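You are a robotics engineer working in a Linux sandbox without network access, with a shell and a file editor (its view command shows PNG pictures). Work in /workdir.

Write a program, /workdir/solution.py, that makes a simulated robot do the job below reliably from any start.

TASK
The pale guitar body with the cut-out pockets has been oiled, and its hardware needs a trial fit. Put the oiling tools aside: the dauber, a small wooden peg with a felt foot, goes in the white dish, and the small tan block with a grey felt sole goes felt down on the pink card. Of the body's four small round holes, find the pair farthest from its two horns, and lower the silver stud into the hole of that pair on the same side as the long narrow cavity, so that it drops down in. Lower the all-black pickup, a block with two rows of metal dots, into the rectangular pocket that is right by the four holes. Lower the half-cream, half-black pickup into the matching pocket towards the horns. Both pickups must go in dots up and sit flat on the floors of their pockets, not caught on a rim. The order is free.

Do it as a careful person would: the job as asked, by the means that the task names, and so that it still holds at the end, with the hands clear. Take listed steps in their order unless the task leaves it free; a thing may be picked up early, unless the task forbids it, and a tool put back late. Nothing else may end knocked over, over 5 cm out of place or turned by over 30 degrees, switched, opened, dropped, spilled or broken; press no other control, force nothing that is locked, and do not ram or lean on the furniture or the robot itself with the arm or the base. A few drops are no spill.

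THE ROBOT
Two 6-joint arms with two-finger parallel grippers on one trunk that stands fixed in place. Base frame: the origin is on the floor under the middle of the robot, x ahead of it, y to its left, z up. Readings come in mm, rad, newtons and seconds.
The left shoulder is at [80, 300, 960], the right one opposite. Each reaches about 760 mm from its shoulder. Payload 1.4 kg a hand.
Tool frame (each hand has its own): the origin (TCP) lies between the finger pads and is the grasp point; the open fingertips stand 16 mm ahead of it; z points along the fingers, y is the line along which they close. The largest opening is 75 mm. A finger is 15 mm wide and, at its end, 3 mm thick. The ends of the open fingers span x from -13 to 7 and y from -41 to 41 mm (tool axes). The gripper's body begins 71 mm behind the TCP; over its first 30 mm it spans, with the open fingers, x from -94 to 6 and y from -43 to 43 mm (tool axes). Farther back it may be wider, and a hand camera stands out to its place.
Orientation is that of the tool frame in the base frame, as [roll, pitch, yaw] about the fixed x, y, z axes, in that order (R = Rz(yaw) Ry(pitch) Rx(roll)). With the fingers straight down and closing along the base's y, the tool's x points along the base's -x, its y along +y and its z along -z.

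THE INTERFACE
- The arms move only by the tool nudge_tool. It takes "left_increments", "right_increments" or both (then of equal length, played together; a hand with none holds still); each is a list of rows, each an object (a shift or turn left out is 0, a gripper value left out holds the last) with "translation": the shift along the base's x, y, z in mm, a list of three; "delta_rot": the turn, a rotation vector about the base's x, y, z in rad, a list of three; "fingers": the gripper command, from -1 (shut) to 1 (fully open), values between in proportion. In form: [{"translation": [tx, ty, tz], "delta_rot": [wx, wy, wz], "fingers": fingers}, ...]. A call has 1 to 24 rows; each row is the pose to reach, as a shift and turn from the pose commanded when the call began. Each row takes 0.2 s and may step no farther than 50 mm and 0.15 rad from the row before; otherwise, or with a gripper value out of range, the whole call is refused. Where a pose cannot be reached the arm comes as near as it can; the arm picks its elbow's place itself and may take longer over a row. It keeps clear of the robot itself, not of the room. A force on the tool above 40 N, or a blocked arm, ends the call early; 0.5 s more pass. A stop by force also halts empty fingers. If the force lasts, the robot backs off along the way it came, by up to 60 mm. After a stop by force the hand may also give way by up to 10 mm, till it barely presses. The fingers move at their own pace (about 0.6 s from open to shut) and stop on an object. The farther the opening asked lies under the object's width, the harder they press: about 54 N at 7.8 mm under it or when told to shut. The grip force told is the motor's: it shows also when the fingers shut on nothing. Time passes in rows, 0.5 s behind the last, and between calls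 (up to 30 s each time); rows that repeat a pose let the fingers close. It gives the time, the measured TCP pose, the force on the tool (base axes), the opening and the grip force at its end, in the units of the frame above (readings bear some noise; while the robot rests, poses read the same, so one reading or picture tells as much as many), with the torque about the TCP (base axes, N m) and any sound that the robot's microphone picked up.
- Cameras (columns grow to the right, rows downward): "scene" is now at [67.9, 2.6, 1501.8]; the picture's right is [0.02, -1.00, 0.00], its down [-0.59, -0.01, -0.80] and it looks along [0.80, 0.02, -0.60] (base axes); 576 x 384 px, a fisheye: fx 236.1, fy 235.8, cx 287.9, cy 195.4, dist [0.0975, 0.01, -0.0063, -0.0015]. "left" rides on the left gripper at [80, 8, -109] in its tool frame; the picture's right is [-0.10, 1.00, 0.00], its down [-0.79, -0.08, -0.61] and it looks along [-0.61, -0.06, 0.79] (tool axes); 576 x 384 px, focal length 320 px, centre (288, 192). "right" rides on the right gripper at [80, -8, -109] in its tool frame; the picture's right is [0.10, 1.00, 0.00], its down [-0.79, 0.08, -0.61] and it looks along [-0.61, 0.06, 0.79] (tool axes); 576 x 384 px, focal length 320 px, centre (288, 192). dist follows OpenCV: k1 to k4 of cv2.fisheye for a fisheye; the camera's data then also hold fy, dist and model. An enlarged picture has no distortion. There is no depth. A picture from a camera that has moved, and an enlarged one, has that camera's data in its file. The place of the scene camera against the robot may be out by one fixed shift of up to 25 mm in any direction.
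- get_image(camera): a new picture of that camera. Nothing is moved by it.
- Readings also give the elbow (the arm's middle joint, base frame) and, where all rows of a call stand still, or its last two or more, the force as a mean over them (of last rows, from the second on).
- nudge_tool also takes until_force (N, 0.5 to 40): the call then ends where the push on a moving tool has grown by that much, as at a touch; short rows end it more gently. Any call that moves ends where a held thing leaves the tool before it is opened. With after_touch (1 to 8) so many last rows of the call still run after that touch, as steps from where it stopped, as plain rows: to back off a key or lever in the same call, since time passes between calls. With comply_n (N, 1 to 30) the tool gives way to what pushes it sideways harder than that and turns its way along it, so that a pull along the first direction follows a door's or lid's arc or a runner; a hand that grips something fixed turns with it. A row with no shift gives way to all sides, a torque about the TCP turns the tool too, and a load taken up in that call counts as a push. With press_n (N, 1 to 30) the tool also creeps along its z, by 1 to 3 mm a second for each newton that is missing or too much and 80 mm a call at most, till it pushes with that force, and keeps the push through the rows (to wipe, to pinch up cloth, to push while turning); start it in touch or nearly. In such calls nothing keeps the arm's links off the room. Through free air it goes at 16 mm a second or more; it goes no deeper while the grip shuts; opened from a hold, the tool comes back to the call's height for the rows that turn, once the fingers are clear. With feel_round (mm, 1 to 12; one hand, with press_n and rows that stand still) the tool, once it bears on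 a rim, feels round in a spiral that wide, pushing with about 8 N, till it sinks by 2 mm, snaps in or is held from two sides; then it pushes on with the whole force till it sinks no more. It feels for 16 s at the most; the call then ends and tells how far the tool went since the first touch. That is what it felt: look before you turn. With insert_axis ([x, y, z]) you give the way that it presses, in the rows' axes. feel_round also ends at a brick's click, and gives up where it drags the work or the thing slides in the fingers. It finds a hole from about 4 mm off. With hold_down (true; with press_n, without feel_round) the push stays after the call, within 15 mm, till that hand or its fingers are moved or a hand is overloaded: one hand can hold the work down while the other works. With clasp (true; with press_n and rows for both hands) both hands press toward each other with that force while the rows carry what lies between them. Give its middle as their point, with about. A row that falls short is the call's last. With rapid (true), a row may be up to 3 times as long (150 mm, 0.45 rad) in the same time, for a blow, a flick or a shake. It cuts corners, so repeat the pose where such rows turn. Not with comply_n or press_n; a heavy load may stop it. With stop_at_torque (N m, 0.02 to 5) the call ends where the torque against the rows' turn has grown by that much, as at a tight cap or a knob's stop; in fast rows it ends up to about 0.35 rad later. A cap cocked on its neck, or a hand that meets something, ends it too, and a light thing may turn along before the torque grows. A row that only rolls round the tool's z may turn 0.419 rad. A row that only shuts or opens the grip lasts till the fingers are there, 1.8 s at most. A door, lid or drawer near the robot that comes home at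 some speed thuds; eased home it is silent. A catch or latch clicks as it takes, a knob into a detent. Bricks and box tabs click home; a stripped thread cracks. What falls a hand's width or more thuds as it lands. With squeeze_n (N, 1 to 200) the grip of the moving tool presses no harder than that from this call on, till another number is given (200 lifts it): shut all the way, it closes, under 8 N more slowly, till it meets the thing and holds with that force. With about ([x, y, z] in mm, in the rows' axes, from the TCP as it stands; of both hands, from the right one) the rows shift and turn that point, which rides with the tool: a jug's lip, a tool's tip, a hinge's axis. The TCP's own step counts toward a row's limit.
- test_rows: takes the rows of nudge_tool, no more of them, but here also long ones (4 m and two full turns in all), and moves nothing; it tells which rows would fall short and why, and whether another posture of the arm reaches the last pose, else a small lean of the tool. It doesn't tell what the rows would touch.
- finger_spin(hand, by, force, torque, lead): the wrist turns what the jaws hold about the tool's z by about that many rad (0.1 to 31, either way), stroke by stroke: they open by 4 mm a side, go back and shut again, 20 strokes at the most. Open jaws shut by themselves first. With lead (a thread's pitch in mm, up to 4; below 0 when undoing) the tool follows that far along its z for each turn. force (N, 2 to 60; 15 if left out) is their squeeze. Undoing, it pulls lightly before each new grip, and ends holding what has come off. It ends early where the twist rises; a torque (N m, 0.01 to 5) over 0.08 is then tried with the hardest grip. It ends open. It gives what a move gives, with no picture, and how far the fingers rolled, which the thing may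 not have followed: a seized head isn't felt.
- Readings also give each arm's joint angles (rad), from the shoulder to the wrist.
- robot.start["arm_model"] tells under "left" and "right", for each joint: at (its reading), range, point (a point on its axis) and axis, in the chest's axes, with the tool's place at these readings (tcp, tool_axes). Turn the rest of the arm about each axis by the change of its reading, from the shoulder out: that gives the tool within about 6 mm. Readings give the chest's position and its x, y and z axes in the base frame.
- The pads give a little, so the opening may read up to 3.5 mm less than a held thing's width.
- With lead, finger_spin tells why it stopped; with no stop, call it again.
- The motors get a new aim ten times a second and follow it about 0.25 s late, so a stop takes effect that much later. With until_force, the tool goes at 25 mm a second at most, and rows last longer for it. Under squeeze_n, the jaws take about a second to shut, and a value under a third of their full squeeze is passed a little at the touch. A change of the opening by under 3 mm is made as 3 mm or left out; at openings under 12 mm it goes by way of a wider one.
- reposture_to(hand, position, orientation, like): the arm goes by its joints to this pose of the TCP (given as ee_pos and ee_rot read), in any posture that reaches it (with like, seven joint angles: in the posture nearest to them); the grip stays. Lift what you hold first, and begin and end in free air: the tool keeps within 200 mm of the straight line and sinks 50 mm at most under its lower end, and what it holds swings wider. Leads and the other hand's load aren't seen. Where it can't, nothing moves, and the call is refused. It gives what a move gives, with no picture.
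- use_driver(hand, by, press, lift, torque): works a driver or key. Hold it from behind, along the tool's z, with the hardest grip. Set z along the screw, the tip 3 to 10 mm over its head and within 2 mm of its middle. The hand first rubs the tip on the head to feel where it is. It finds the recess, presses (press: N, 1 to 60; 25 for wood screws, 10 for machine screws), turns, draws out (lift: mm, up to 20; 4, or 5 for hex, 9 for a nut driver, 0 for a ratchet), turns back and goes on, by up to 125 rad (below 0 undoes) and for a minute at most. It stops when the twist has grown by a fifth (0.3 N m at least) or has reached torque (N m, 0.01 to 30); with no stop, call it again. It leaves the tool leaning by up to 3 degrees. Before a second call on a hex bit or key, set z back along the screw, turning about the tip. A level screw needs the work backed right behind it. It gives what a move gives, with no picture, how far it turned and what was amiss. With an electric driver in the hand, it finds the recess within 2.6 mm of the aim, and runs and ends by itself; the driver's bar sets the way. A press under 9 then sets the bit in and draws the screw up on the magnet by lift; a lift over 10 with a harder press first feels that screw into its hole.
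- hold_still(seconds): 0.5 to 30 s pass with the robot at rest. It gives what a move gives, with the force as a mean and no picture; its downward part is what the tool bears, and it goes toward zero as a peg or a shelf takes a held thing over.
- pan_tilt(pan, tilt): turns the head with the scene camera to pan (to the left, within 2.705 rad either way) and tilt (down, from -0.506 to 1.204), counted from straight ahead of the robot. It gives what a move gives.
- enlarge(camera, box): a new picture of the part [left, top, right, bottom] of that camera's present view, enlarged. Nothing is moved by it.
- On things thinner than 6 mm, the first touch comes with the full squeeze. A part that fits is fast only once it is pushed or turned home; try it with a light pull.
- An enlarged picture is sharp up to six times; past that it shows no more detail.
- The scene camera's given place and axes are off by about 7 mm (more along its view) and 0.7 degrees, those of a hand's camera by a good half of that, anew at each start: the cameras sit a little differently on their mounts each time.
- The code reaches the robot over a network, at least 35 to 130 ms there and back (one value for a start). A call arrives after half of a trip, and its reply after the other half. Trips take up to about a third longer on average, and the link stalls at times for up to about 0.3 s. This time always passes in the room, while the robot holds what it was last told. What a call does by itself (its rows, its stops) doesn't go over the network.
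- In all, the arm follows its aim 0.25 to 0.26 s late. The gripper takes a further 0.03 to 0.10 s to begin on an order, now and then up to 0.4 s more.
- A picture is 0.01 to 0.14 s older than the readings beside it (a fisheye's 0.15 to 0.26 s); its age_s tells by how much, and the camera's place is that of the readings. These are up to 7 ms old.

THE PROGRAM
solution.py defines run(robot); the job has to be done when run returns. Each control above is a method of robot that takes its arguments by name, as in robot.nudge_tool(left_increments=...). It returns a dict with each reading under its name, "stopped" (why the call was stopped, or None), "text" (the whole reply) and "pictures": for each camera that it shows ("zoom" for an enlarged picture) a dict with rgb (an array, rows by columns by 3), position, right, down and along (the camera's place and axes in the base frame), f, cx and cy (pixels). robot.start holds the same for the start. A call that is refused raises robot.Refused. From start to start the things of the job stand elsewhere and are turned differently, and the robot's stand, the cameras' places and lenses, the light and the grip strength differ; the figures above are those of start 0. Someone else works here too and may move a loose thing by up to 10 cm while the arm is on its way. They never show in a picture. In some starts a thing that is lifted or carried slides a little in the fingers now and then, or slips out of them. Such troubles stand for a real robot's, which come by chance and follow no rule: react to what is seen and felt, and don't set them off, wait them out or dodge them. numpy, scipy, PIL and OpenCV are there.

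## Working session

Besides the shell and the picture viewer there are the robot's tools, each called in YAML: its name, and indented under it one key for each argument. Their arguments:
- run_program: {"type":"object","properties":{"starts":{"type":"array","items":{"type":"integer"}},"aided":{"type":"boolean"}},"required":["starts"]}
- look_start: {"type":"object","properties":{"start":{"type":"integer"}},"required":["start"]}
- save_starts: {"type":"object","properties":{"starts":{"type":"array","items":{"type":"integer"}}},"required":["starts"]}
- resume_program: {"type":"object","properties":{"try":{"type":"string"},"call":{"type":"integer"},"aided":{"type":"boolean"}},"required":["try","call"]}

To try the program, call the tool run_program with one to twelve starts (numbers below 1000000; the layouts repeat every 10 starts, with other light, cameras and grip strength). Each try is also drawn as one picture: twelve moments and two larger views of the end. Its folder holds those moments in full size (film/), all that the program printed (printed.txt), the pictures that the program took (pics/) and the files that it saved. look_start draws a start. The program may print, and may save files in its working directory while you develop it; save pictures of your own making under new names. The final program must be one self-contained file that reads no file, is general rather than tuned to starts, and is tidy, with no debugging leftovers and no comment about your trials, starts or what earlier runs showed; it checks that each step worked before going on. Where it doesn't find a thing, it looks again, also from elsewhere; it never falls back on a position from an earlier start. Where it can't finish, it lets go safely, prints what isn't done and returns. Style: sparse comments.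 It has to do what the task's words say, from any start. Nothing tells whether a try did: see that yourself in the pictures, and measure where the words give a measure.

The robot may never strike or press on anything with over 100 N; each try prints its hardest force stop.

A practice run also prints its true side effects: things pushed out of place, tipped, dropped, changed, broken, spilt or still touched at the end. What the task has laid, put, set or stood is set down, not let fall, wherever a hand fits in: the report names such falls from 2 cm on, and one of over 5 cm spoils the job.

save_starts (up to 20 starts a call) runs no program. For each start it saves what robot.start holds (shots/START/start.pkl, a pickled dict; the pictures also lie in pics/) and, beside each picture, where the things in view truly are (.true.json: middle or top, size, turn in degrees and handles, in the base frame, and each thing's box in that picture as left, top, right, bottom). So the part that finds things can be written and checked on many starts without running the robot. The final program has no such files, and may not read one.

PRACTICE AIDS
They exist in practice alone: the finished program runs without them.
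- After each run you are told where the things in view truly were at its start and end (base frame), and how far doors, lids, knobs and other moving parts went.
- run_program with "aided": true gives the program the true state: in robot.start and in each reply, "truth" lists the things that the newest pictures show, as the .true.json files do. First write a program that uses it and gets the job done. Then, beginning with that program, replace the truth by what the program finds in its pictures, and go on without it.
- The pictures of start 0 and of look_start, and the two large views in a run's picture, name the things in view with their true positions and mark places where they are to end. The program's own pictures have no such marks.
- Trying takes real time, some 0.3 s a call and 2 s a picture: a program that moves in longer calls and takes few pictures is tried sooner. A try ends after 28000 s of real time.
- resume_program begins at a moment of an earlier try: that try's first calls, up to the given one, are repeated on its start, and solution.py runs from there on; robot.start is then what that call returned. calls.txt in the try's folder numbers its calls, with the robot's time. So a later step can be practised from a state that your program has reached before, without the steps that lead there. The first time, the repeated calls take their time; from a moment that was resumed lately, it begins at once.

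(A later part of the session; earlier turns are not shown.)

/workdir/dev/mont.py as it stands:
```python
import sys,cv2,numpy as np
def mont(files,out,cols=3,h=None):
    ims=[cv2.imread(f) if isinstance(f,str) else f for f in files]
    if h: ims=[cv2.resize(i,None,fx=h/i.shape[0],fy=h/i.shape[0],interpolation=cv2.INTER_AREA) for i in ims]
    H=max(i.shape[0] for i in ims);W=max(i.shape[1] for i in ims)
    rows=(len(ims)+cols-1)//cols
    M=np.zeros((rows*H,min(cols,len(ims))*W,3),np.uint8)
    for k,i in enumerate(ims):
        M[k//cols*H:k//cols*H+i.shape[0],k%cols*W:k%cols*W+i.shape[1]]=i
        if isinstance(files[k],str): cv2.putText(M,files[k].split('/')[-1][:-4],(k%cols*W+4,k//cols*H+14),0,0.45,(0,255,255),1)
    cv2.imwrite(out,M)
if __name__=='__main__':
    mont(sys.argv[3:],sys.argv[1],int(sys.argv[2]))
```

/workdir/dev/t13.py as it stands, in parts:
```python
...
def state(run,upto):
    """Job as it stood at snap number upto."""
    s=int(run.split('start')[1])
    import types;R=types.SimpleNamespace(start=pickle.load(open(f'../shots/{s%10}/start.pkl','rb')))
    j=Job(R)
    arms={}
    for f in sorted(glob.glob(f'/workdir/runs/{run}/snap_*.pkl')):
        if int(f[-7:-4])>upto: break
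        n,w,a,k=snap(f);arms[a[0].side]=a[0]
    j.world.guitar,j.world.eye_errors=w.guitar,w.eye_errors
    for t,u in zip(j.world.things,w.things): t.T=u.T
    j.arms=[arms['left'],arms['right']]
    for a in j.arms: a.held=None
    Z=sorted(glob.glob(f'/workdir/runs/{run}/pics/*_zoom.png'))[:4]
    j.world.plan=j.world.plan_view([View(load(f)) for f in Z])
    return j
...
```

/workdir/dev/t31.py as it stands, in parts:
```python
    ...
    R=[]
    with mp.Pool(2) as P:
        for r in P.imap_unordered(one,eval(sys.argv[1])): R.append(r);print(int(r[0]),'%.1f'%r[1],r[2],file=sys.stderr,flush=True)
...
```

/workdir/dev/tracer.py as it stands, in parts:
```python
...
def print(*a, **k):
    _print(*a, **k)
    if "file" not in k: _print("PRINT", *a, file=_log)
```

```bash
cd /workdir/dev; sed -i 's/j.world.plan=j.world.plan_view(\[View(load(f)) for f in Z\])/V=[View(load(f)) for f in Z];j.world.plan=j.world.plan_view(V,V[0].told@j.world.eye_error)/' t13.py; sed -i 's/mp.Pool(2)/mp.Pool(1)/' t31.py; awk 'length>120' ../solution.py | head; python3 -m pyflakes ../solution.py; cp ../solution.py final_v1.py; grep -n "open(\|pickle\|truth\|import " ../solution.py; head -20 lib.py
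```

```text
2:import itertools
3:from collections import Counter, namedtuple
4:from functools import partial
6:import cv2
7:import numpy as np
8:from scipy.linalg import block_diag
9:from scipy.spatial.transform import Rotation
import glob,sys,pickle
sys.path.insert(0,'/workdir/dev')
for f in sorted(glob.glob('/workdir/dev/parts/*.py')): exec(compile(open(f).read(),f,'exec'))
from mont import mont
np.set_printoptions(precision=2,suppress=True,linewidth=200)
def draw(view,edges,im=None,colour=(0,0,255),n=0):
    im=view.rgb[...,::-1].copy() if im is None else im
    for u,nn in zip(edges.pixels,edges.normals):
        cv2.circle(im,tuple((u*16).astype(int)),10,colour,-1,cv2.LINE_AA,4)
        if n: cv2.line(im,tuple((u*16).astype(int)),tuple(((u+n*nn)*16).astype(int)),colour,1,cv2.LINE_AA,4)
    return im
import json,os
from PIL import Image
def load(path):
    p=json.load(open(path[:-4]+'.json'));p['rgb']=np.array(Image.open(path).convert('RGB'));return p
def zooms(run): return [load(f) for f in sorted(glob.glob(f'/workdir/runs/{run}/pics/*_zoom.png'))]
TRUTH=pickle.load(open('/workdir/dev/truth.pkl','rb'))

def _view(v):
    _,png,f,c,told,hid=v
python3.13: No module named pyflakes
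```

```bash
cd /workdir/dev; nohup python3 t31.py "range(100,220)" > t31.out 2> t31.log &
sleep 2; cd /workdir/dev; python3 - <<'E'
import ast,collections,re
src=open('../solution.py').read()
t=ast.parse(src)
defs=[n.name for n in ast.walk(t) if isinstance(n,(ast.FunctionDef,ast.ClassDef))]
names=collections.Counter(re.findall(r'[A-Za-z_][A-Za-z_0-9]*',src))
print('once:',[d for d in defs if names[d]<2])
stores={n.id for n in ast.walk(t) if isinstance(n,ast.Name) and isinstance(n.ctx,ast.Store)}|{n.attr for n in ast.walk(t) if isinstance(n,ast.Attribute) and isinstance(n.ctx,ast.Store)}
print('stored once:',[s for s in stores if names[s]<2])
for f in ast.walk(t):
    if isinstance(f,ast.FunctionDef):
        st={n.id for n in ast.walk(f) if isinstance(n,ast.Name) and isinstance(n.ctx,ast.Store)}|{a.arg for a in f.args.args}
        ld={n.id for n in ast.walk(f) if isinstance(n,ast.Name) and isinstance(n.ctx,ast.Load)}
        u=st-ld-{'_','self'}
        if u: print(f.name,u)
E
```

```text
once: []
stored once: []
```

run_program:
  starts: [91,92,93,94,95,96,97,98]

```text
start 91: the program ran to its end; ended at 487 s after 375 calls; force stops 0; side effects: none; picture: runs/053_start91/film.png
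truly, at the start (base frame, mm): lower tailpiece hole top [522.0, 28.0, 916.0], turned -15.0 degrees; felt oil dauber middle [564.0, -163.0, 943.0], turned -90.0 degrees; felt waxing block middle [530.0, 140.0, 958.0], turned -90.0 degrees; build card middle [460.0, 447.0, 901.0], turned 138.0 degrees; black pickup middle [567.0, 328.0, 910.0], turned -121.0 degrees; bridge pickup pocket top [563.0, -55.0, 924.0], turned -90.0 degrees; cream striped pickup middle [460.0, -270.0, 910.0], turned -90.0 degrees; neck pickup pocket top [564.0, -153.0, 924.0], turned -90.0 degrees; tool drawer middle [600.0, 370.0, 740.0], slid to 0.0 (shut 0.0, open 360.0); hardware drawer middle [600.0, -410.0, 740.0], slid to 0.0 (shut 0.0, open 360.0); guitar body middle [569.0, -56.0, 921.0], turned -90.0 degrees; drilled stud holder middle [705.0, -400.0, 911.0], turned -108.0 degrees; clamp drawer middle [600.0, -20.0, 740.0], slid to 0.0 (shut 0.0, open 360.0)
truly, at the end (base frame, mm): bridge stud middle [522.0, 28.0, 934.0], turned -59.0 degrees; lower tailpiece hole top [522.0, 28.0, 916.0], turned -15.0 degrees; felt oil dauber middle [503.0, -420.0, 936.0], turned -121.0 degrees; white oil dish middle [501.0, -419.0, 918.0], turned 48.0 degrees; felt waxing block middle [459.0, 447.0, 918.0], turned -43.0 degrees; build card middle [460.0, 447.0, 901.0], turned 138.0 degrees; black pickup middle [565.0, -55.0, 934.0], turned -88.0 degrees; bridge pickup pocket top [563.0, -55.0, 924.0], turned -90.0 degrees; cream striped pickup middle [566.0, -152.0, 934.0], turned -89.0 degrees; neck pickup pocket top [564.0, -153.0, 924.0], turned -90.0 degrees
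truly, parts that move: tool drawer slides from 0 (shut) to 360 (open) mm: 0 at the start, 0 to 0 on the way, 0 at the end; hardware drawer slides from 0 (shut) to 360 (open) mm: 0 at the start, 0 to 0 on the way, 0 at the end; clamp drawer slides from 0 (shut) to 360 (open) mm: 0 at the start, 0 to 0 on the way, 0 at the end; maple board middle fret slides from 0 (shut) to 2 (open) mm: 0 at the start, 0 to 0 on the way, 0 at the end; rosewood board middle fret slides from 0 (shut) to 2 (open) mm: 0 at the start, 0 to 0 on the way, 0 at the end; bench scale tare button slides from 0 (shut) to 2 (open) mm: -0 at the start, -0 to -0 on the way, -0 at the end
the black pickup is not where it was
Everything is in place.

start 92: the program ran to its end; ended at 420 s after 333 calls; force stops 0; side effects: none; picture: runs/053_start92/film.png
truly, at the start (base frame, mm): lower tailpiece hole top [522.0, 28.0, 916.0], turned -15.0 degrees; felt oil dauber middle [564.0, -163.0, 943.0], turned -90.0 degrees; felt waxing block middle [530.0, 140.0, 958.0], turned -90.0 degrees; black pickup middle [474.0, 311.0, 910.0], turned -49.0 degrees; bridge pickup pocket top [563.0, -55.0, 924.0], turned -90.0 degrees; cream striped pickup middle [460.0, -270.0, 910.0], turned -90.0 degrees; neck pickup pocket top [564.0, -153.0, 924.0], turned -90.0 degrees; tool drawer middle [600.0, 370.0, 740.0], slid to 0.0 (shut 0.0, open 360.0); hardware drawer middle [600.0, -410.0, 740.0], slid to 0.0 (shut 0.0, open 360.0); guitar body middle [569.0, -56.0, 921.0], turned -90.0 degrees; drilled stud holder middle [705.0, -400.0, 911.0], turned -108.0 degrees; clamp drawer middle [600.0, -20.0, 740.0], slid to 0.0 (shut 0.0, open 360.0)
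truly, at the end (base frame, mm): bridge stud middle [522.0, 28.0, 934.0], turned -60.0 degrees; lower tailpiece hole top [522.0, 28.0, 916.0], turned -15.0 degrees; felt oil dauber middle [540.0, -421.0, 936.0], turned -119.0 degrees; white oil dish middle [538.0, -420.0, 918.0], turned -34.0 degrees; felt waxing block middle [542.0, 435.0, 918.0], turned -59.0 degrees; build card middle [542.0, 436.0, 901.0], turned -59.0 degrees; black pickup middle [564.0, -55.0, 934.0], turned -89.0 degrees; bridge pickup pocket top [563.0, -55.0, 924.0], turned -90.0 degrees; cream striped pickup middle [566.0, -154.0, 934.0], turned -89.0 degrees; neck pickup pocket top [564.0, -153.0, 924.0], turned -90.0 degrees; wooden mallet middle [712.0, 505.0, 930.0], turned 88.0 degrees
truly, parts that move: tool drawer slides from 0 (shut) to 360 (open) mm: 0 at the start, 0 to 0 on the way, 0 at the end; hardware drawer slides from 0 (shut) to 360 (open) mm: 0 at the start, 0 to 0 on the way, 0 at the end; clamp drawer slides from 0 (shut) to 360 (open) mm: 0 at the start, 0 to 0 on the way, 0 at the end; maple board middle fret slides from 0 (shut) to 2 (open) mm: 0 at the start, 0 to 0 on the way, 0 at the end; rosewood board middle fret slides from 0 (shut) to 2 (open) mm: 0 at the start, 0 to 0 on the way, 0 at the end; bench scale tare button slides from 0 (shut) to 2 (open) mm: -0 at the start, -0 to -0 on the way, -0 at the end
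Everything is in place.

start 93: the program ran to its end; ended at 415 s after 350 calls; force stops 0; side effects: none; picture: runs/053_start93/film.png
truly, at the start (base frame, mm): lower tailpiece hole top [572.0, 78.0, 916.0], turned -15.0 degrees; felt oil dauber middle [614.0, -113.0, 943.0], turned -90.0 degrees; white oil dish middle [636.0, -332.0, 918.0], turned 49.0 degrees; felt waxing block middle [580.0, 190.0, 958.0], turned -90.0 degrees; build card middle [488.0, 367.0, 901.0], turned -72.0 degrees; black pickup middle [597.0, 404.0, 910.0], turned 96.0 degrees; bridge pickup pocket top [613.0, -5.0, 924.0], turned -90.0 degrees; cream striped pickup middle [510.0, -220.0, 910.0], turned -90.0 degrees; neck pickup pocket top [614.0, -103.0, 924.0], turned -90.0 degrees; hardware drawer middle [650.0, -360.0, 740.0], slid to 0.0 (shut 0.0, open 360.0); tool drawer middle [650.0, 420.0, 740.0], slid to 0.0 (shut 0.0, open 360.0); guitar body middle [619.0, -6.0, 921.0], turned -90.0 degrees; drilled stud holder middle [755.0, -350.0, 911.0], turned -108.0 degrees; clamp drawer middle [650.0, 30.0, 740.0], slid to 0.0 (shut 0.0, open 360.0)
truly, at the end (base frame, mm): bridge stud middle [572.0, 78.0, 934.0], turned -64.0 degrees; lower tailpiece hole top [572.0, 78.0, 916.0], turned -15.0 degrees; felt oil dauber middle [638.0, -331.0, 936.0], turned -111.0 degrees; white oil dish middle [636.0, -332.0, 918.0], turned 49.0 degrees; felt waxing block middle [489.0, 367.0, 918.0], turned -72.0 degrees; build card middle [488.0, 367.0, 901.0], turned -72.0 degrees; black pickup middle [616.0, -5.0, 934.0], turned 91.0 degrees; bridge pickup pocket top [613.0, -5.0, 924.0], turned -90.0 degrees; cream striped pickup middle [618.0, -105.0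, 934.0], turned -89.0 degrees; neck pickup pocket top [614.0, -103.0, 924.0], turned -90.0 degrees
truly, parts that move: hardware drawer slides from 0 (shut) to 360 (open) mm: 0 at the start, 0 to 0 on the way, 0 at the end; tool drawer slides from 0 (shut) to 360 (open) mm: 0 at the start, 0 to 0 on the way, 0 at the end; clamp drawer slides from 0 (shut) to 360 (open) mm: 0 at the start, 0 to 0 on the way, 0 at the end; maple board middle fret slides from 0 (shut) to 2 (open) mm: 0 at the start, 0 to 0 on the way, 0 at the end; rosewood board middle fret slides from 0 (shut) to 2 (open) mm: 0 at the start, 0 to 0 on the way, 0 at the end; bench scale tare button slides from 0 (shut) to 2 (open) mm: -0 at the start, -0 to -0 on the way, -0 at the end
the right arm was stopped: stopped in row 4 (right hand): the held thing left the tool; the commanded pose is now the measured one
the cream and black pickup slipped out of the fingers
Everything is in place.

start 94: the program ran to its end; ended at 788 s after 612 calls; force stops 0; side effects: wax pad tipped; picture: runs/053_start94/film.png
truly, at the start (base frame, mm): lower tailpiece hole top [572.0, 78.0, 916.0], turned -15.0 degrees; felt oil dauber middle [614.0, -113.0, 943.0], turned -90.0 degrees; felt waxing block middle [580.0, 190.0, 958.0], turned -90.0 degrees; build card middle [502.0, 415.0, 901.0], turned 172.0 degrees; black pickup middle [593.0, 260.0, 910.0], turned 95.0 degrees; bridge pickup pocket top [613.0, -5.0, 924.0], turned -90.0 degrees; cream striped pickup middle [510.0, -220.0, 910.0], turned -90.0 degrees; neck pickup pocket top [614.0, -103.0, 924.0], turned -90.0 degrees; hardware drawer middle [650.0, -360.0, 740.0], slid to 0.0 (shut 0.0, open 360.0); tool drawer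 middle [650.0, 420.0, 740.0], slid to 0.0 (shut 0.0, open 360.0); guitar body middle [619.0, -6.0, 921.0], turned -90.0 degrees; drilled stud holder middle [755.0, -350.0, 911.0], turned -108.0 degrees; clamp drawer middle [650.0, 30.0, 740.0], slid to 0.0 (shut 0.0, open 360.0)
truly, at the end (base frame, mm): bridge stud middle [572.0, 78.0, 935.0], turned -64.0 degrees; lower tailpiece hole top [572.0, 78.0, 916.0], turned -15.0 degrees; felt oil dauber middle [601.0, -400.0, 936.0], turned -118.0 degrees; white oil dish middle [599.0, -400.0, 918.0], turned 128.0 degrees; felt waxing block middle [532.0, 242.0, 920.0], turned -87.0 degrees; build card middle [502.0, 415.0, 901.0], turned 172.0 degrees; black pickup middle [593.0, 260.0, 910.0], turned 95.0 degrees; bridge pickup pocket top [613.0, -5.0, 924.0], turned -90.0 degrees; cream striped pickup middle [617.0, -104.0, 934.0], turned -88.0 degrees; neck pickup pocket top [614.0, -103.0, 924.0], turned -90.0 degrees
truly, parts that move: hardware drawer slides from 0 (shut) to 360 (open) mm: 0 at the start, 0 to 0 on the way, 0 at the end; tool drawer slides from 0 (shut) to 360 (open) mm: 0 at the start, 0 to 0 on the way, 0 at the end; clamp drawer slides from 0 (shut) to 360 (open) mm: 0 at the start, 0 to 0 on the way, 0 at the end; maple board middle fret slides from 0 (shut) to 2 (open) mm: 0 at the start, 0 to 0 on the way, 0 at the end; bench scale tare button slides from 0 (shut) to 2 (open) mm: -0 at the start, -0 to -0 on the way, -0 at the end
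the left arm was stopped: stopped in row 7 (left hand): the held thing left the tool; the commanded pose is now the measured one
the felt block slipped out of the fingers
the black pickup is not to be seen
no arm can bring the felt block to its place
the black pickup is not to be seen
no arm can bring the felt block to its place
no arm can bring the felt block to its place
no arm can bring the felt block to its place
no arm can bring the felt block to its place
no arm can bring the felt block to its place
no arm can bring the felt block to its place
Not in place: felt block, black pickup

start 95: the program ran to its end; ended at 461 s after 376 calls; force stops 0; side effects: none; picture: runs/053_start95/film.png
truly, at the start (base frame, mm): bridge stud middle [550.0, -250.0, 918.0], turned -90.0 degrees; lower tailpiece hole top [522.0, 28.0, 916.0], turned -15.0 degrees; felt oil dauber middle [564.0, -163.0, 943.0], turned -90.0 degrees; felt waxing block middle [530.0, 140.0, 958.0], turned -90.0 degrees; build card middle [439.0, 428.0, 901.0], turned 177.0 degrees; black pickup middle [468.0, 315.0, 910.0], turned 127.0 degrees; bridge pickup pocket top [563.0, -55.0, 924.0], turned -90.0 degrees; cream striped pickup middle [460.0, -270.0, 910.0], turned -90.0 degrees; neck pickup pocket top [564.0, -153.0, 924.0], turned -90.0 degrees; tool drawer middle [600.0, 370.0, 740.0], slid to 0.0 (shut 0.0, open 360.0); hardware drawer middle [600.0, -410.0, 740.0], slid to 0.0 (shut 0.0, open 360.0); guitar body middle [569.0, -56.0, 921.0], turned -90.0 degrees; drilled stud holder middle [705.0, -400.0, 911.0], turned -108.0 degrees; clamp drawer middle [600.0, -20.0, 740.0], slid to 0.0 (shut 0.0, open 360.0)
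truly, at the end (base frame, mm): bridge stud middle [522.0, 28.0, 935.0], turned -60.0 degrees; lower tailpiece hole top [522.0, 28.0, 916.0], turned -15.0 degrees; felt oil dauber middle [593.0, -431.0, 936.0], turned -118.0 degrees; white oil dish middle [591.0, -431.0, 918.0], turned -79.0 degrees; felt waxing block middle [440.0, 430.0, 918.0], turned -2.0 degrees; build card middle [439.0, 428.0, 901.0], turned 177.0 degrees; black pickup middle [564.0, -58.0, 934.0], turned 92.0 degrees; bridge pickup pocket top [563.0, -55.0, 924.0], turned -90.0 degrees; cream striped pickup middle [567.0, -154.0, 934.0], turned -88.0 degrees; neck pickup pocket top [564.0, -153.0, 924.0], turned -90.0 degrees
truly, parts that move: tool drawer slides from 0 (shut) to 360 (open) mm: 0 at the start, 0 to 0 on the way, 0 at the end; hardware drawer slides from 0 (shut) to 360 (open) mm: 0 at the start, 0 to 0 on the way, 0 at the end; clamp drawer slides from 0 (shut) to 360 (open) mm: 0 at the start, 0 to 0 on the way, 0 at the end; maple board middle fret slides from 0 (shut) to 2 (open) mm: 0 at the start, 0 to 0 on the way, 0 at the end; bench scale tare button slides from 0 (shut) to 2 (open) mm: -0 at the start, -0 to -0 on the way, -0 at the end
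the cream and black pickup is not where it was
Everything is in place.

start 96: the program ran to its end; ended at 454 s after 389 calls; force stops 0; side effects: none; picture: runs/053_start96/film.png
truly, at the start (base frame, mm): lower tailpiece hole top [572.0, -22.0, 916.0], turned -15.0 degrees; felt oil dauber middle [614.0, -213.0, 943.0], turned -90.0 degrees; felt waxing block middle [580.0, 90.0, 958.0], turned -90.0 degrees; build card middle [633.0, 349.0, 901.0], turned 88.0 degrees; black pickup middle [686.0, 230.0, 910.0], turned -19.0 degrees; bridge pickup pocket top [613.0, -105.0, 924.0], turned -90.0 degrees; neck pickup pocket top [614.0, -203.0, 924.0], turned -90.0 degrees; tool drawer middle [650.0, 320.0, 740.0], slid to 0.0 (shut 0.0, open 360.0); hardware drawer middle [650.0, -460.0, 740.0], slid to 0.0 (shut 0.0, open 360.0); guitar body middle [619.0, -106.0, 921.0], turned -90.0 degrees; clamp drawer middle [650.0, -70.0, 740.0], slid to 0.0 (shut 0.0, open 360.0); drilled stud holder middle [755.0, -450.0, 911.0], turned -108.0 degrees; wooden mallet middle [762.0, 455.0, 930.0], turned 88.0 degrees
truly, at the end (base frame, mm): lower tailpiece hole top [572.0, -22.0, 916.0], turned -15.0 degrees; felt oil dauber middle [638.0, -382.0, 936.0], turned -107.0 degrees; white oil dish middle [636.0, -383.0, 918.0], turned -77.0 degrees; felt waxing block middle [633.0, 350.0, 918.0], turned -92.0 degrees; build card middle [633.0, 349.0, 901.0], turned 88.0 degrees; black pickup middle [615.0, -106.0, 934.0], turned -89.0 degrees; bridge pickup pocket top [613.0, -105.0, 924.0], turned -90.0 degrees; cream striped pickup middle [616.0, -209.0, 934.0], turned -86.0 degrees; neck pickup pocket top [614.0, -203.0, 924.0],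 turned -90.0 degrees
truly, parts that move: tool drawer slides from 0 (shut) to 360 (open) mm: 0 at the start, 0 to 0 on the way, 0 at the end; hardware drawer slides from 0 (shut) to 360 (open) mm: 0 at the start, 0 to 0 on the way, 0 at the end; clamp drawer slides from 0 (shut) to 360 (open) mm: 0 at the start, 0 to 0 on the way, 0 at the end; maple board middle fret slides from 0 (shut) to 2 (open) mm: 0 at the start, 0 to 0 on the way, 0 at the end; bench scale tare button slides from 0 (shut) to 2 (open) mm: -0 at the start, -0 to -0 on the way, -0 at the end
Everything is in place.

start 97: the program ran to its end; ended at 541 s after 426 calls; force stops 0; side effects: none; picture: runs/053_start97/film.png
truly, at the start (base frame, mm): lower tailpiece hole top [522.0, 28.0, 916.0], turned -15.0 degrees; felt oil dauber middle [564.0, -163.0, 943.0], turned -90.0 degrees; felt waxing block middle [530.0, 140.0, 958.0], turned -90.0 degrees; build card middle [482.0, 449.0, 901.0], turned 67.0 degrees; black pickup middle [612.0, 243.0, 910.0], turned 103.0 degrees; bridge pickup pocket top [563.0, -55.0, 924.0], turned -90.0 degrees; cream striped pickup middle [460.0, -270.0, 910.0], turned -90.0 degrees; neck pickup pocket top [564.0, -153.0, 924.0], turned -90.0 degrees; tool drawer middle [600.0, 370.0, 740.0], slid to 0.0 (shut 0.0, open 360.0); hardware drawer middle [600.0, -410.0, 740.0], slid to 0.0 (shut 0.0, open 360.0); guitar body middle [569.0, -56.0, 921.0], turned -90.0 degrees; drilled stud holder middle [705.0, -400.0, 911.0], turned -108.0 degrees; clamp drawer middle [600.0, -20.0, 740.0], slid to 0.0 (shut 0.0, open 360.0)
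truly, at the end (base frame, mm): bridge stud middle [522.0, 28.0, 934.0], turned -62.0 degrees; lower tailpiece hole top [522.0, 28.0, 916.0], turned -15.0 degrees; felt oil dauber middle [499.0, -395.0, 936.0], turned -116.0 degrees; white oil dish middle [497.0, -395.0, 918.0], turned -118.0 degrees; felt waxing block middle [482.0, 448.0, 918.0], turned -113.0 degrees; build card middle [482.0, 449.0, 901.0], turned 67.0 degrees; black pickup middle [565.0, -56.0, 934.0], turned 90.0 degrees; bridge pickup pocket top [563.0, -55.0, 924.0], turned -90.0 degrees; cream striped pickup middle [568.0, -154.0, 934.0], turned -89.0 degrees; neck pickup pocket top [564.0, -153.0, 924.0], turned -90.0 degrees
truly, parts that move: tool drawer slides from 0 (shut) to 360 (open) mm: 0 at the start, 0 to 0 on the way, 0 at the end; hardware drawer slides from 0 (shut) to 360 (open) mm: 0 at the start, 0 to 0 on the way, 0 at the end; clamp drawer slides from 0 (shut) to 360 (open) mm: 0 at the start, 0 to 0 on the way, 0 at the end; maple board middle fret slides from 0 (shut) to 2 (open) mm: 0 at the start, 0 to 0 on the way, 0 at the end; bench scale tare button slides from 0 (shut) to 2 (open) mm: -0 at the start, -0 to -0 on the way, -0 at the end
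Everything is in place.

start 98: the program ran to its end; ended at 499 s after 423 calls; force stops 0; side effects: none; picture: runs/053_start98/film.png
truly, at the start (base frame, mm): bridge stud middle [550.0, -200.0, 918.0], turned -90.0 degrees; lower tailpiece hole top [522.0, 78.0, 916.0], turned -15.0 degrees; felt oil dauber middle [564.0, -113.0, 943.0], turned -90.0 degrees; white oil dish middle [584.0, -450.0, 918.0], turned 3.0 degrees; felt waxing block middle [530.0, 190.0, 958.0], turned -90.0 degrees; build card middle [447.0, 302.0, 901.0], turned 76.0 degrees; black pickup middle [559.0, 351.0, 910.0], turned 31.0 degrees; bridge pickup pocket top [563.0, -5.0, 924.0], turned -90.0 degrees; cream striped pickup middle [460.0, -220.0, 910.0], turned -90.0 degrees; neck pickup pocket top [564.0, -103.0, 924.0], turned -90.0 degrees; hardware drawer middle [600.0, -360.0, 740.0], slid to 0.0 (shut 0.0, open 360.0); tool drawer middle [600.0, 420.0, 740.0], slid to 0.0 (shut 0.0, open 360.0); guitar body middle [569.0, -6.0, 921.0], turned -90.0 degrees; drilled stud holder middle [705.0, -350.0, 911.0], turned -108.0 degrees; clamp drawer middle [600.0, 30.0, 740.0], slid to 0.0 (shut 0.0, open 360.0)
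truly, at the end (base frame, mm): bridge stud middle [522.0, 78.0, 934.0], turned -61.0 degrees; lower tailpiece hole top [522.0, 78.0, 916.0], turned -15.0 degrees; felt oil dauber middle [586.0, -450.0, 936.0], turned -125.0 degrees; white oil dish middle [584.0, -450.0, 918.0], turned 3.0 degrees; felt waxing block middle [448.0, 302.0, 918.0], turned -104.0 degrees; build card middle [447.0, 302.0, 901.0], turned 76.0 degrees; black pickup middle [564.0, -5.0, 934.0], turned 92.0 degrees; bridge pickup pocket top [563.0, -5.0, 924.0], turned -90.0 degrees; cream striped pickup middle [567.0, -106.0, 934.0], turned -89.0 degrees; neck pickup pocket top [564.0, -103.0, 924.0], turned -90.0 degrees; wooden mallet middle [712.0, 555.0, 930.0], turned 88.0 degrees
truly, parts that move: hardware drawer slides from 0 (shut) to 360 (open) mm: 0 at the start, 0 to 0 on the way, 0 at the end; tool drawer slides from 0 (shut) to 360 (open) mm: 0 at the start, 0 to 0 on the way, 0 at the end; clamp drawer slides from 0 (shut) to 360 (open) mm: 0 at the start, 0 to 0 on the way, 0 at the end; maple board middle fret slides from 0 (shut) to 2 (open) mm: 0 at the start, 0 to 0 on the way, 0 at the end; rosewood board middle fret slides from 0 (shut) to 2 (open) mm: 0 at the start, 0 to 0 on the way, 0 at the end; bench scale tare button slides from 0 (shut) to 2 (open) mm: -0 at the start, -0 to -0 on the way, -0 at the end
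Everything is in place.
```

View /workdir/runs/053_start94/film.png

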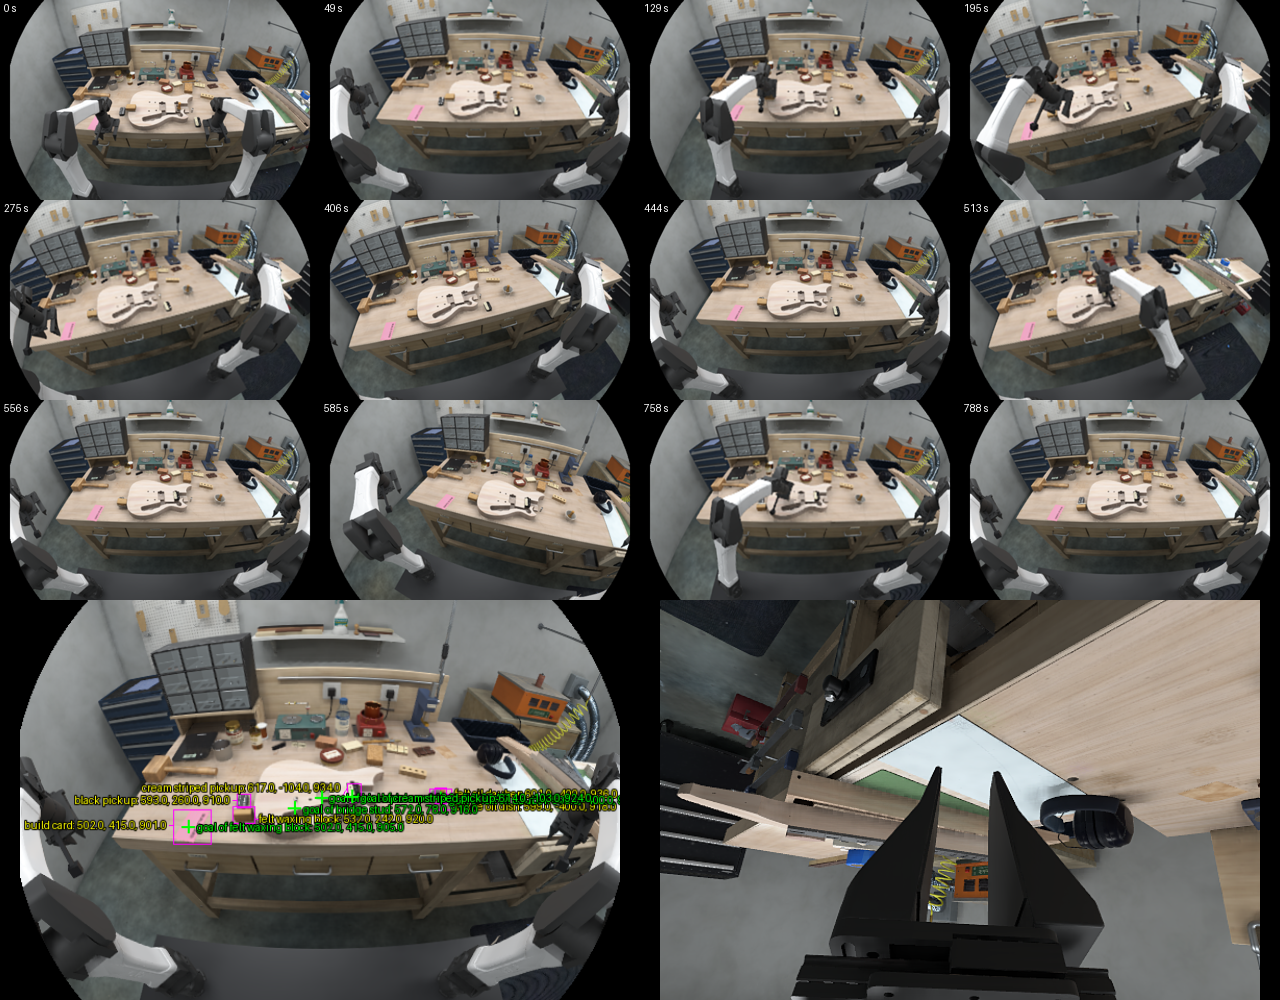

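```bash
cd /workdir/runs/053_start94; ls; ls pics | head -80 | tr '\n' ' '; sed -n 50,110p calls.txt | cut -c1-220; cat /workdir/dev/t31.log | wc -l; grep "^1" /workdir/dev/t31.log
```

```text
calls.txt
film
film.png
pics
printed.txt
solution.py
000_left.json 000_left.png 000_right.json 000_right.png 000_scene.json 000_scene.png 008_scene.json 008_scene.png 009_zoom.json 009_zoom.png 010_zoom.json 010_zoom.png 011_zoom.json 011_zoom.png 012_zoom.json 012_zoom.png 013_zoom.json 013_zoom.png 014_zoom.json 014_zoom.png 016_zoom.json 016_zoom.png 017_zoom.json 017_zoom.png 019_zoom.json 019_zoom.png 020_zoom.json 020_zoom.png 021_zoom.json 021_zoom.png 022_zoom.json 022_zoom.png 024_zoom.json 024_zoom.png 025_zoom.json 025_zoom.png 029_left.json 029_left.png 037_right.json 037_right.png 045_right.json 045_right.png 046_zoom.json 046_zoom.png 050_zoom.json 050_zoom.png 052_zoom.json 052_zoom.png 061_right.json 061_right.png 062_zoom.json 062_zoom.png 063_right.json 063_right.png 076_scene.json 076_scene.png 077_zoom.json 077_zoom.png 078_zoom.json 078_zoom.png 079_zoom.json 079_zoom.png 080_zoom.json 080_zoom.png 081_zoom.json 081_zoom.png 082_zoom.json 082_zoom.png 083_zoom.json 083_zoom.png 084_zoom.json 084_zoom.png 085_zoom.json 085_zoom.png 086_zoom.json 086_zoom.png 087_zoom.json 087_zoom.png 091_left.json 091_left.png 50 89.3 s get_image
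51 90.7 s nudge_tool
52 92.1 s nudge_tool
53 93.7 s nudge_tool
54 95.1 s nudge_tool
55 96.5 s nudge_tool
56 97.6 s nudge_tool
57 99.0 s nudge_tool
58 100.4 s nudge_tool
59 104.4 s nudge_tool
60 105.5 s pan_tilt
61 105.5 s get_image
62 105.7 s enlarge
63 105.8 s enlarge
64 105.9 s enlarge
65 106.0 s enlarge
66 107.0 s enlarge
67 107.2 s enlarge
68 107.4 s enlarge
69 107.7 s enlarge
70 108.0 s enlarge
71 108.2 s enlarge
72 108.3 s enlarge
73 114.5 s nudge_tool
74 115.6 s nudge_tool
75 115.7 s get_image
76 115.8 s enlarge
77 117.5 s nudge_tool
78 118.9 s nudge_tool
79 118.9 s enlarge
80 120.4 s nudge_tool
81 120.5 s enlarge
82 122.3 s nudge_tool
83 123.6 s nudge_tool
84 125.0 s nudge_tool
85 126.4 s nudge_tool
86 127.8 s nudge_tool
87 129.4 s nudge_tool
88 130.9 s nudge_tool
89 133.6 s nudge_tool
90 135.2 s hold_still
91 136.6 s nudge_tool
92 141.5 s nudge_tool
93 142.6 s pan_tilt
94 142.7 s get_image
95 142.8 s enlarge
96 142.9 s enlarge
97 143.0 s enlarge
98 143.1 s enlarge
99 144.1 s enlarge
100 146.9 s enlarge
101 147.1 s enlarge
102 147.5 s enlarge
103 147.8 s enlarge
104 151.7 s enlarge
105 151.8 s enlarge
106 151.9 s enlarge
107 153.4 s pan_tilt
108 153.4 s get_image
109 153.5 s enlarge
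110 153.6 s enlarge
103
1 0.2 165 g[619. -56.] moved black : | daube r17[0.1 0.1] | felt  l59[0.1 0.2] | cream r34[0.1 0.1] | black FAIL picks 0 at [769. 363.] yaw 167 rel [150. 419.] | stud r13[0.2 0.2] l13[0.1 0.0]
```

```bash
cd /workdir/runs/053_start94; ls pics/*.png | sed 's/pics\///' | tr '\n' ' ' | cut -c600-1500; cd /workdir/dev; cat mont.py; cat tracer.py; cat ed.py
```

```text
oom.png 116_zoom.png 117_zoom.png 118_zoom.png 119_zoom.png 120_zoom.png 121_zoom.png 122_zoom.png 123_zoom.png 125_zoom.png 126_zoom.png 128_scene.png 129_zoom.png 130_zoom.png 131_zoom.png 132_zoom.png 133_zoom.png 135_scene.png 136_zoom.png 137_zoom.png 138_zoom.png 139_zoom.png 140_zoom.png 143_left.png 144_zoom.png 146_left.png 147_zoom.png 150_left.png 153_left.png 154_zoom.png 159_right.png 162_right.png 163_zoom.png 165_right.png 168_right.png 173_scene.png 174_zoom.png 175_zoom.png 176_zoom.png 177_zoom.png 178_zoom.png 179_zoom.png 180_zoom.png 181_zoom.png 182_zoom.png 183_zoom.png 184_zoom.png 186_scene.png 187_zoom.png 188_zoom.png 189_zoom.png 190_zoom.png 191_zoom.png 193_scene.png 194_zoom.png 195_zoom.png 196_zoom.png 197_zoom.png 198_zoom.png 200_left.png 203_left.png 204_zoom.png 206_left.png 207_zoom.png 209_left.png 214_right.png 217_right.png 218_zoom.png 220_right.p
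import sys,cv2,numpy as np
def mont(files,out,cols=3,h=None):
    ims=[cv2.imread(f) if isinstance(f,str) else f for f in files]
    if h: ims=[cv2.resize(i,None,fx=h/i.shape[0],fy=h/i.shape[0],interpolation=cv2.INTER_AREA) for i in ims]
    H=max(i.shape[0] for i in ims);W=max(i.shape[1] for i in ims)
    rows=(len(ims)+cols-1)//cols
    M=np.zeros((rows*H,min(cols,len(ims))*W,3),np.uint8)
    for k,i in enumerate(ims):
        M[k//cols*H:k//cols*H+i.shape[0],k%cols*W:k%cols*W+i.shape[1]]=i
        if isinstance(files[k],str): cv2.putText(M,files[k].split('/')[-1][:-4],(k%cols*W+4,k//cols*H+14),0,0.45,(0,255,255),1)
    cv2.imwrite(out,M)
if __name__=='__main__':
    mont(sys.argv[3:],sys.argv[1],int(sys.argv[2]))


# ======== development trace (not part of the final program)
import functools, pickle as _pk, time as _time, traceback as _tb
np.set_printoptions(precision=1, suppress=True, linewidth=200)
_log = open("trace.txt", "w", buffering=1)
_n = [0]
_rec = []
def _say(*a):
    print(*a, file=_log)
_fit = fit
def fit(views, model, place, prior, reaches, shift=None, start=None):
    r = _fit(views, model, place, prior, reaches, shift, start)
    _last[:] = [views, model, place(r.x), r, place(np.zeros(len(r.x)))]
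    if _best[0] is None or r.hits > _best[0][3].hits: _best[0] = list(_last)
    return r
_last = []; _best = [None]
def _shot(tag):
    if _best[0] is None: return ""
    views, model, T, r, T0 = _best[0]
    ims = []
    for v in views[:2]:
        im = v.rgb[..., ::-1].copy()
        for TT, c in ((T0, (255, 128, 0)), (T, (0, 0, 255))):
            e = model(v, TT)
            for u in e.pixels[::1 if TT is T else 3]: cv2.circle(im, (int(u[0] * 16), int(u[1] * 16)), 9, c, -1, cv2.LINE_AA, 4)
        ims.append(im)
    _n[0] += 1
    if tag != "inspect" or r.share < 0.8: cv2.imwrite("fit_%03d_%s.jpg" % (_n[0], tag), np.hstack(ims), [1, 88])
    d = twist_between(T0, T)
    return "#%d share %.2f hits %d moved(cam) %s %s" % (_n[0], r.share, r.hits, d[:3], d[3:] / DEG)
def _pack(v):
    if isinstance(v, View): return ("view", cv2.imencode(".png", v.rgb)[1].tobytes(), v.f, v.centre, v.told, cv2.imencode(".png", v.hidden)[1].tobytes())
    if isinstance(v, Thing): return ("thing", v.name)
    if isinstance(v, Arm): return ("arm", v.side, {k: _pack(getattr(v, k)) for k in ("told_mount", "mount", "error", "cov", "last_look", "play", "held", "hold", "first_hold", "lens")}, {k: x for k, x in v.state.items() if k != "pictures"})
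    if isinstance(v, list): return [_pack(x) for x in v]
    return v
def _snap(name, w, a, k):
    _pk.dump(dict(name=name, guitar=w.guitar, eye_error=w.eye_error, things={t.name: t.T for t in w.things}, args=[_pack(x) for x in a], kw=k), open("snap_%03d.pkl" % (_n[0] + 1), "wb"))
def _wrap(cls, name, after):
    f = getattr(cls, name)
    @functools.wraps(f)
    def g(self, *a, **k):
        if name.startswith(("sight_", "inspect", "survey")): _best[0] = None
        out = err = None
        if name.startswith("sight_"): _snap(name, self, a, k)
        try:
            out = f(self, *a, **k); return out
        except Exception as e:
            err = e; raise
        finally:
            try: after(self, a, k, out, err)
            except Exception: _say("trace error", _tb.format_exc())
    setattr(cls, name, g)
_W = [None]
def _rel(T):
    T = inv(_W[0].guitar) @ T
    return "%s yaw %.1f lean %.1f" % (T[:3, 3], bearing(T[:, 0]) / DEG, lean_of(T) / DEG)
def _tool(arm, T=None):
    T = inv(_W[0].guitar) @ (arm.tool if T is None else T)
    return "%s head %.1f tilt %.1f roll %.1f" % (T[:3, 3], bearing(T[:, 1]) / DEG - 90, np.arccos(-T[2, 2]) / DEG, np.arcsin(T[2, 1]) / DEG)
_wrap(World, "survey", lambda s, a, k, o, e: (_W.__setitem__(0, s), _say("survey", _shot("survey"), s.guitar[:3, 3] if s.guitar is not None else None, e or "")))
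_wrap(World, "inspect", lambda s, a, k, o, e: _say("inspect", a[0].name, _shot("inspect"), _rel(o[0]) if o else e))
_wrap(World, "sight_guitar", lambda s, a, k, o, e: (_say("  guitar", o, _shot("guitar"), "tool", _tool(a[0])), _rec.append((a[0].side, o, a[0].last_look, a[0].corrected(a[0].last_look), _best[0][3].hits if _best[0] else 0)), _pk.dump(_rec, open("looks.pkl", "wb"))))
_wrap(World, "sight_thing", lambda s, a, k, o, e: _say("  thing", a[1].name, _shot("thing"), _rel(a[1].T), o, e or ""))
_wrap(World, "sight_held", lambda s, a, k, o, e: _say("  held", _shot("held"), _rel(a[0].tool @ a[0].hold), "pad in thing", apply(inv(a[0].hold), PAD), e or ""))
_wrap(World, "sight_swing", lambda s, a, k, o, e: _say("SWING", _rel(a[0].held.T), e or ""))
_wrap(World, "calibrate", lambda s, a, k, o, e: _say("calibrated", a[0].side, twist_between(a[0].told_mount, a[0].mount)[:3], a[0].error[:3], a[0].error[11:14], a[0].error[14:17] / DEG, e or ""))
_wrap(Arm, "send", lambda s, a, k, o, e: _say("    send", s.side[0], len(a[0]), "t", s.state["time_s"], "miss", twist_between(a[0][-1], s.reading)[:3], "gap", s.gap, "F", s.state[s.side + "_contact_force"], "room %.2f" % s.posture(s.reading)[1], _tool(s) if _W[0] else "", s.state["stopped"] or "", [l for l in s.state["text"].split("\n") if "sound" in l or "short" in l or "reach" in l] or ""))
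_wrap(Job, "choose", lambda s, a, k, o, e: _say("choose", a[0].name, e or (o[0].arm.side, "%.1f %.1f" % (o[0].cost, _pl(o).cost if _pl(o) else 0), _tool(o[0].arm, o[0].tool), _pl(o) and _tool(o[0].arm, _pl(o).tool), _pl(o) is not None and o[1].args[1] is not None and _rel(o[1].args[1]))))
def _pl(o): return o[1].args[0] if o[1].func.__name__ == "put" else None
_wrap(Job, "drag", lambda s, a, k, o, e: _say("PRINT DRAG", a[1].round(), e or ""))
for _name in ("take", "put", "put_back", "insert_pickup", "start_stud", "press_home", "set_down"):
    _wrap(Job, _name, lambda s, a, k, o, e, _name=_name: _say(_name, e or "ok"))
_wrap(World, "sight_seated", lambda s, a, k, o, e: _say("seated", a[1].name, _shot("seated"), a[1].T is not None and _rel(a[1].T)))
def _look(s, a, k, o, e):
    arm, goal = a
    if arm.held is None or e: return
    T = arm.tool @ arm.hold; eye = (arm.tool @ arm.mount)[:3, 3]
    r = unit((T[:3, 3] - eye) * [1, 1, 0]); m = twist_between(goal, T)
    _say("LOOK", arm.held.name[:6], "along %.2f across %.2f over %.2f" % (m[:3] @ r, m[:3] @ np.cross(UP, r), m[2]), "rot", m[3:] / DEG, "elev %.0f" % (np.arcsin(unit(eye - T[:3, 3])[2]) / DEG), "slide", twist_between(pose(PAD), arm.hold @ inv(arm.first_hold) @ pose(PAD)) / [1, 1, 1, DEG, DEG, DEG])
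_wrap(Job, "look", _look)
_wrap(Arm, "press", lambda s, a, k, o, e: _say("PRESS", np.round(a[:2], 1), "F", s.state[s.side + "_contact_force"], s.state["stopped"] or "", e or ""))
_wrap(Job, "hover", lambda s, a, k, o, e: _say("HOVER", o, e or ""))
def _truth(s, a, k, o, e):
    r = s.robot.get_image(camera=a[0].side) if "truth" in s.robot.start else {}
    t = r.get("truth")
    if t:
        if isinstance(t, dict): t = sum((v if isinstance(v, list) else [v] for v in t.values()), [])
        _say("TRUE", [(x["name"], x.get("centre") or x.get("top"), x.get("tilt")) for x in t if x["name"] in ("bridge stud", "lower tailpiece hole")])
_wrap(Job, "sunk", _truth)
_print = print
def print(*a, **k):
    _print(*a, **k)
    if "file" not in k: _print("PRINT", *a, file=_log)
def sub(p,*pairs):
    s=open(p).read()
    for a,b in pairs:
        assert s.count(a)==1,(s.count(a),a)
        s=s.replace(a,b)
    open(p,'w').write(s)
```

```bash
cd /workdir/runs/053_start94/pics; ls *.png | sed -n 40,75p | tr '\n' ' '; python3 /workdir/dev/mont.py /workdir/dev/v.png 3 092_zoom.png 118_zoom.png 121_zoom.png 143_left.png 144_zoom.png 146_left.png 147_zoom.png 150_left.png 154_zoom.png
```

```text
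091_left.png 092_zoom.png 095_zoom.png 097_zoom.png 113_scene.png 114_zoom.png 115_zoom.png 116_zoom.png 117_zoom.png 118_zoom.png 119_zoom.png 120_zoom.png 121_zoom.png 122_zoom.png 123_zoom.png 125_zoom.png 126_zoom.png 128_scene.png 129_zoom.png 130_zoom.png 131_zoom.png 132_zoom.png 133_zoom.png 135_scene.png 136_zoom.png 137_zoom.png 138_zoom.png 139_zoom.png 140_zoom.png 143_left.png 144_zoom.png 146_left.png 147_zoom.png 150_left.png 153_left.png 154_zoom.png 
```

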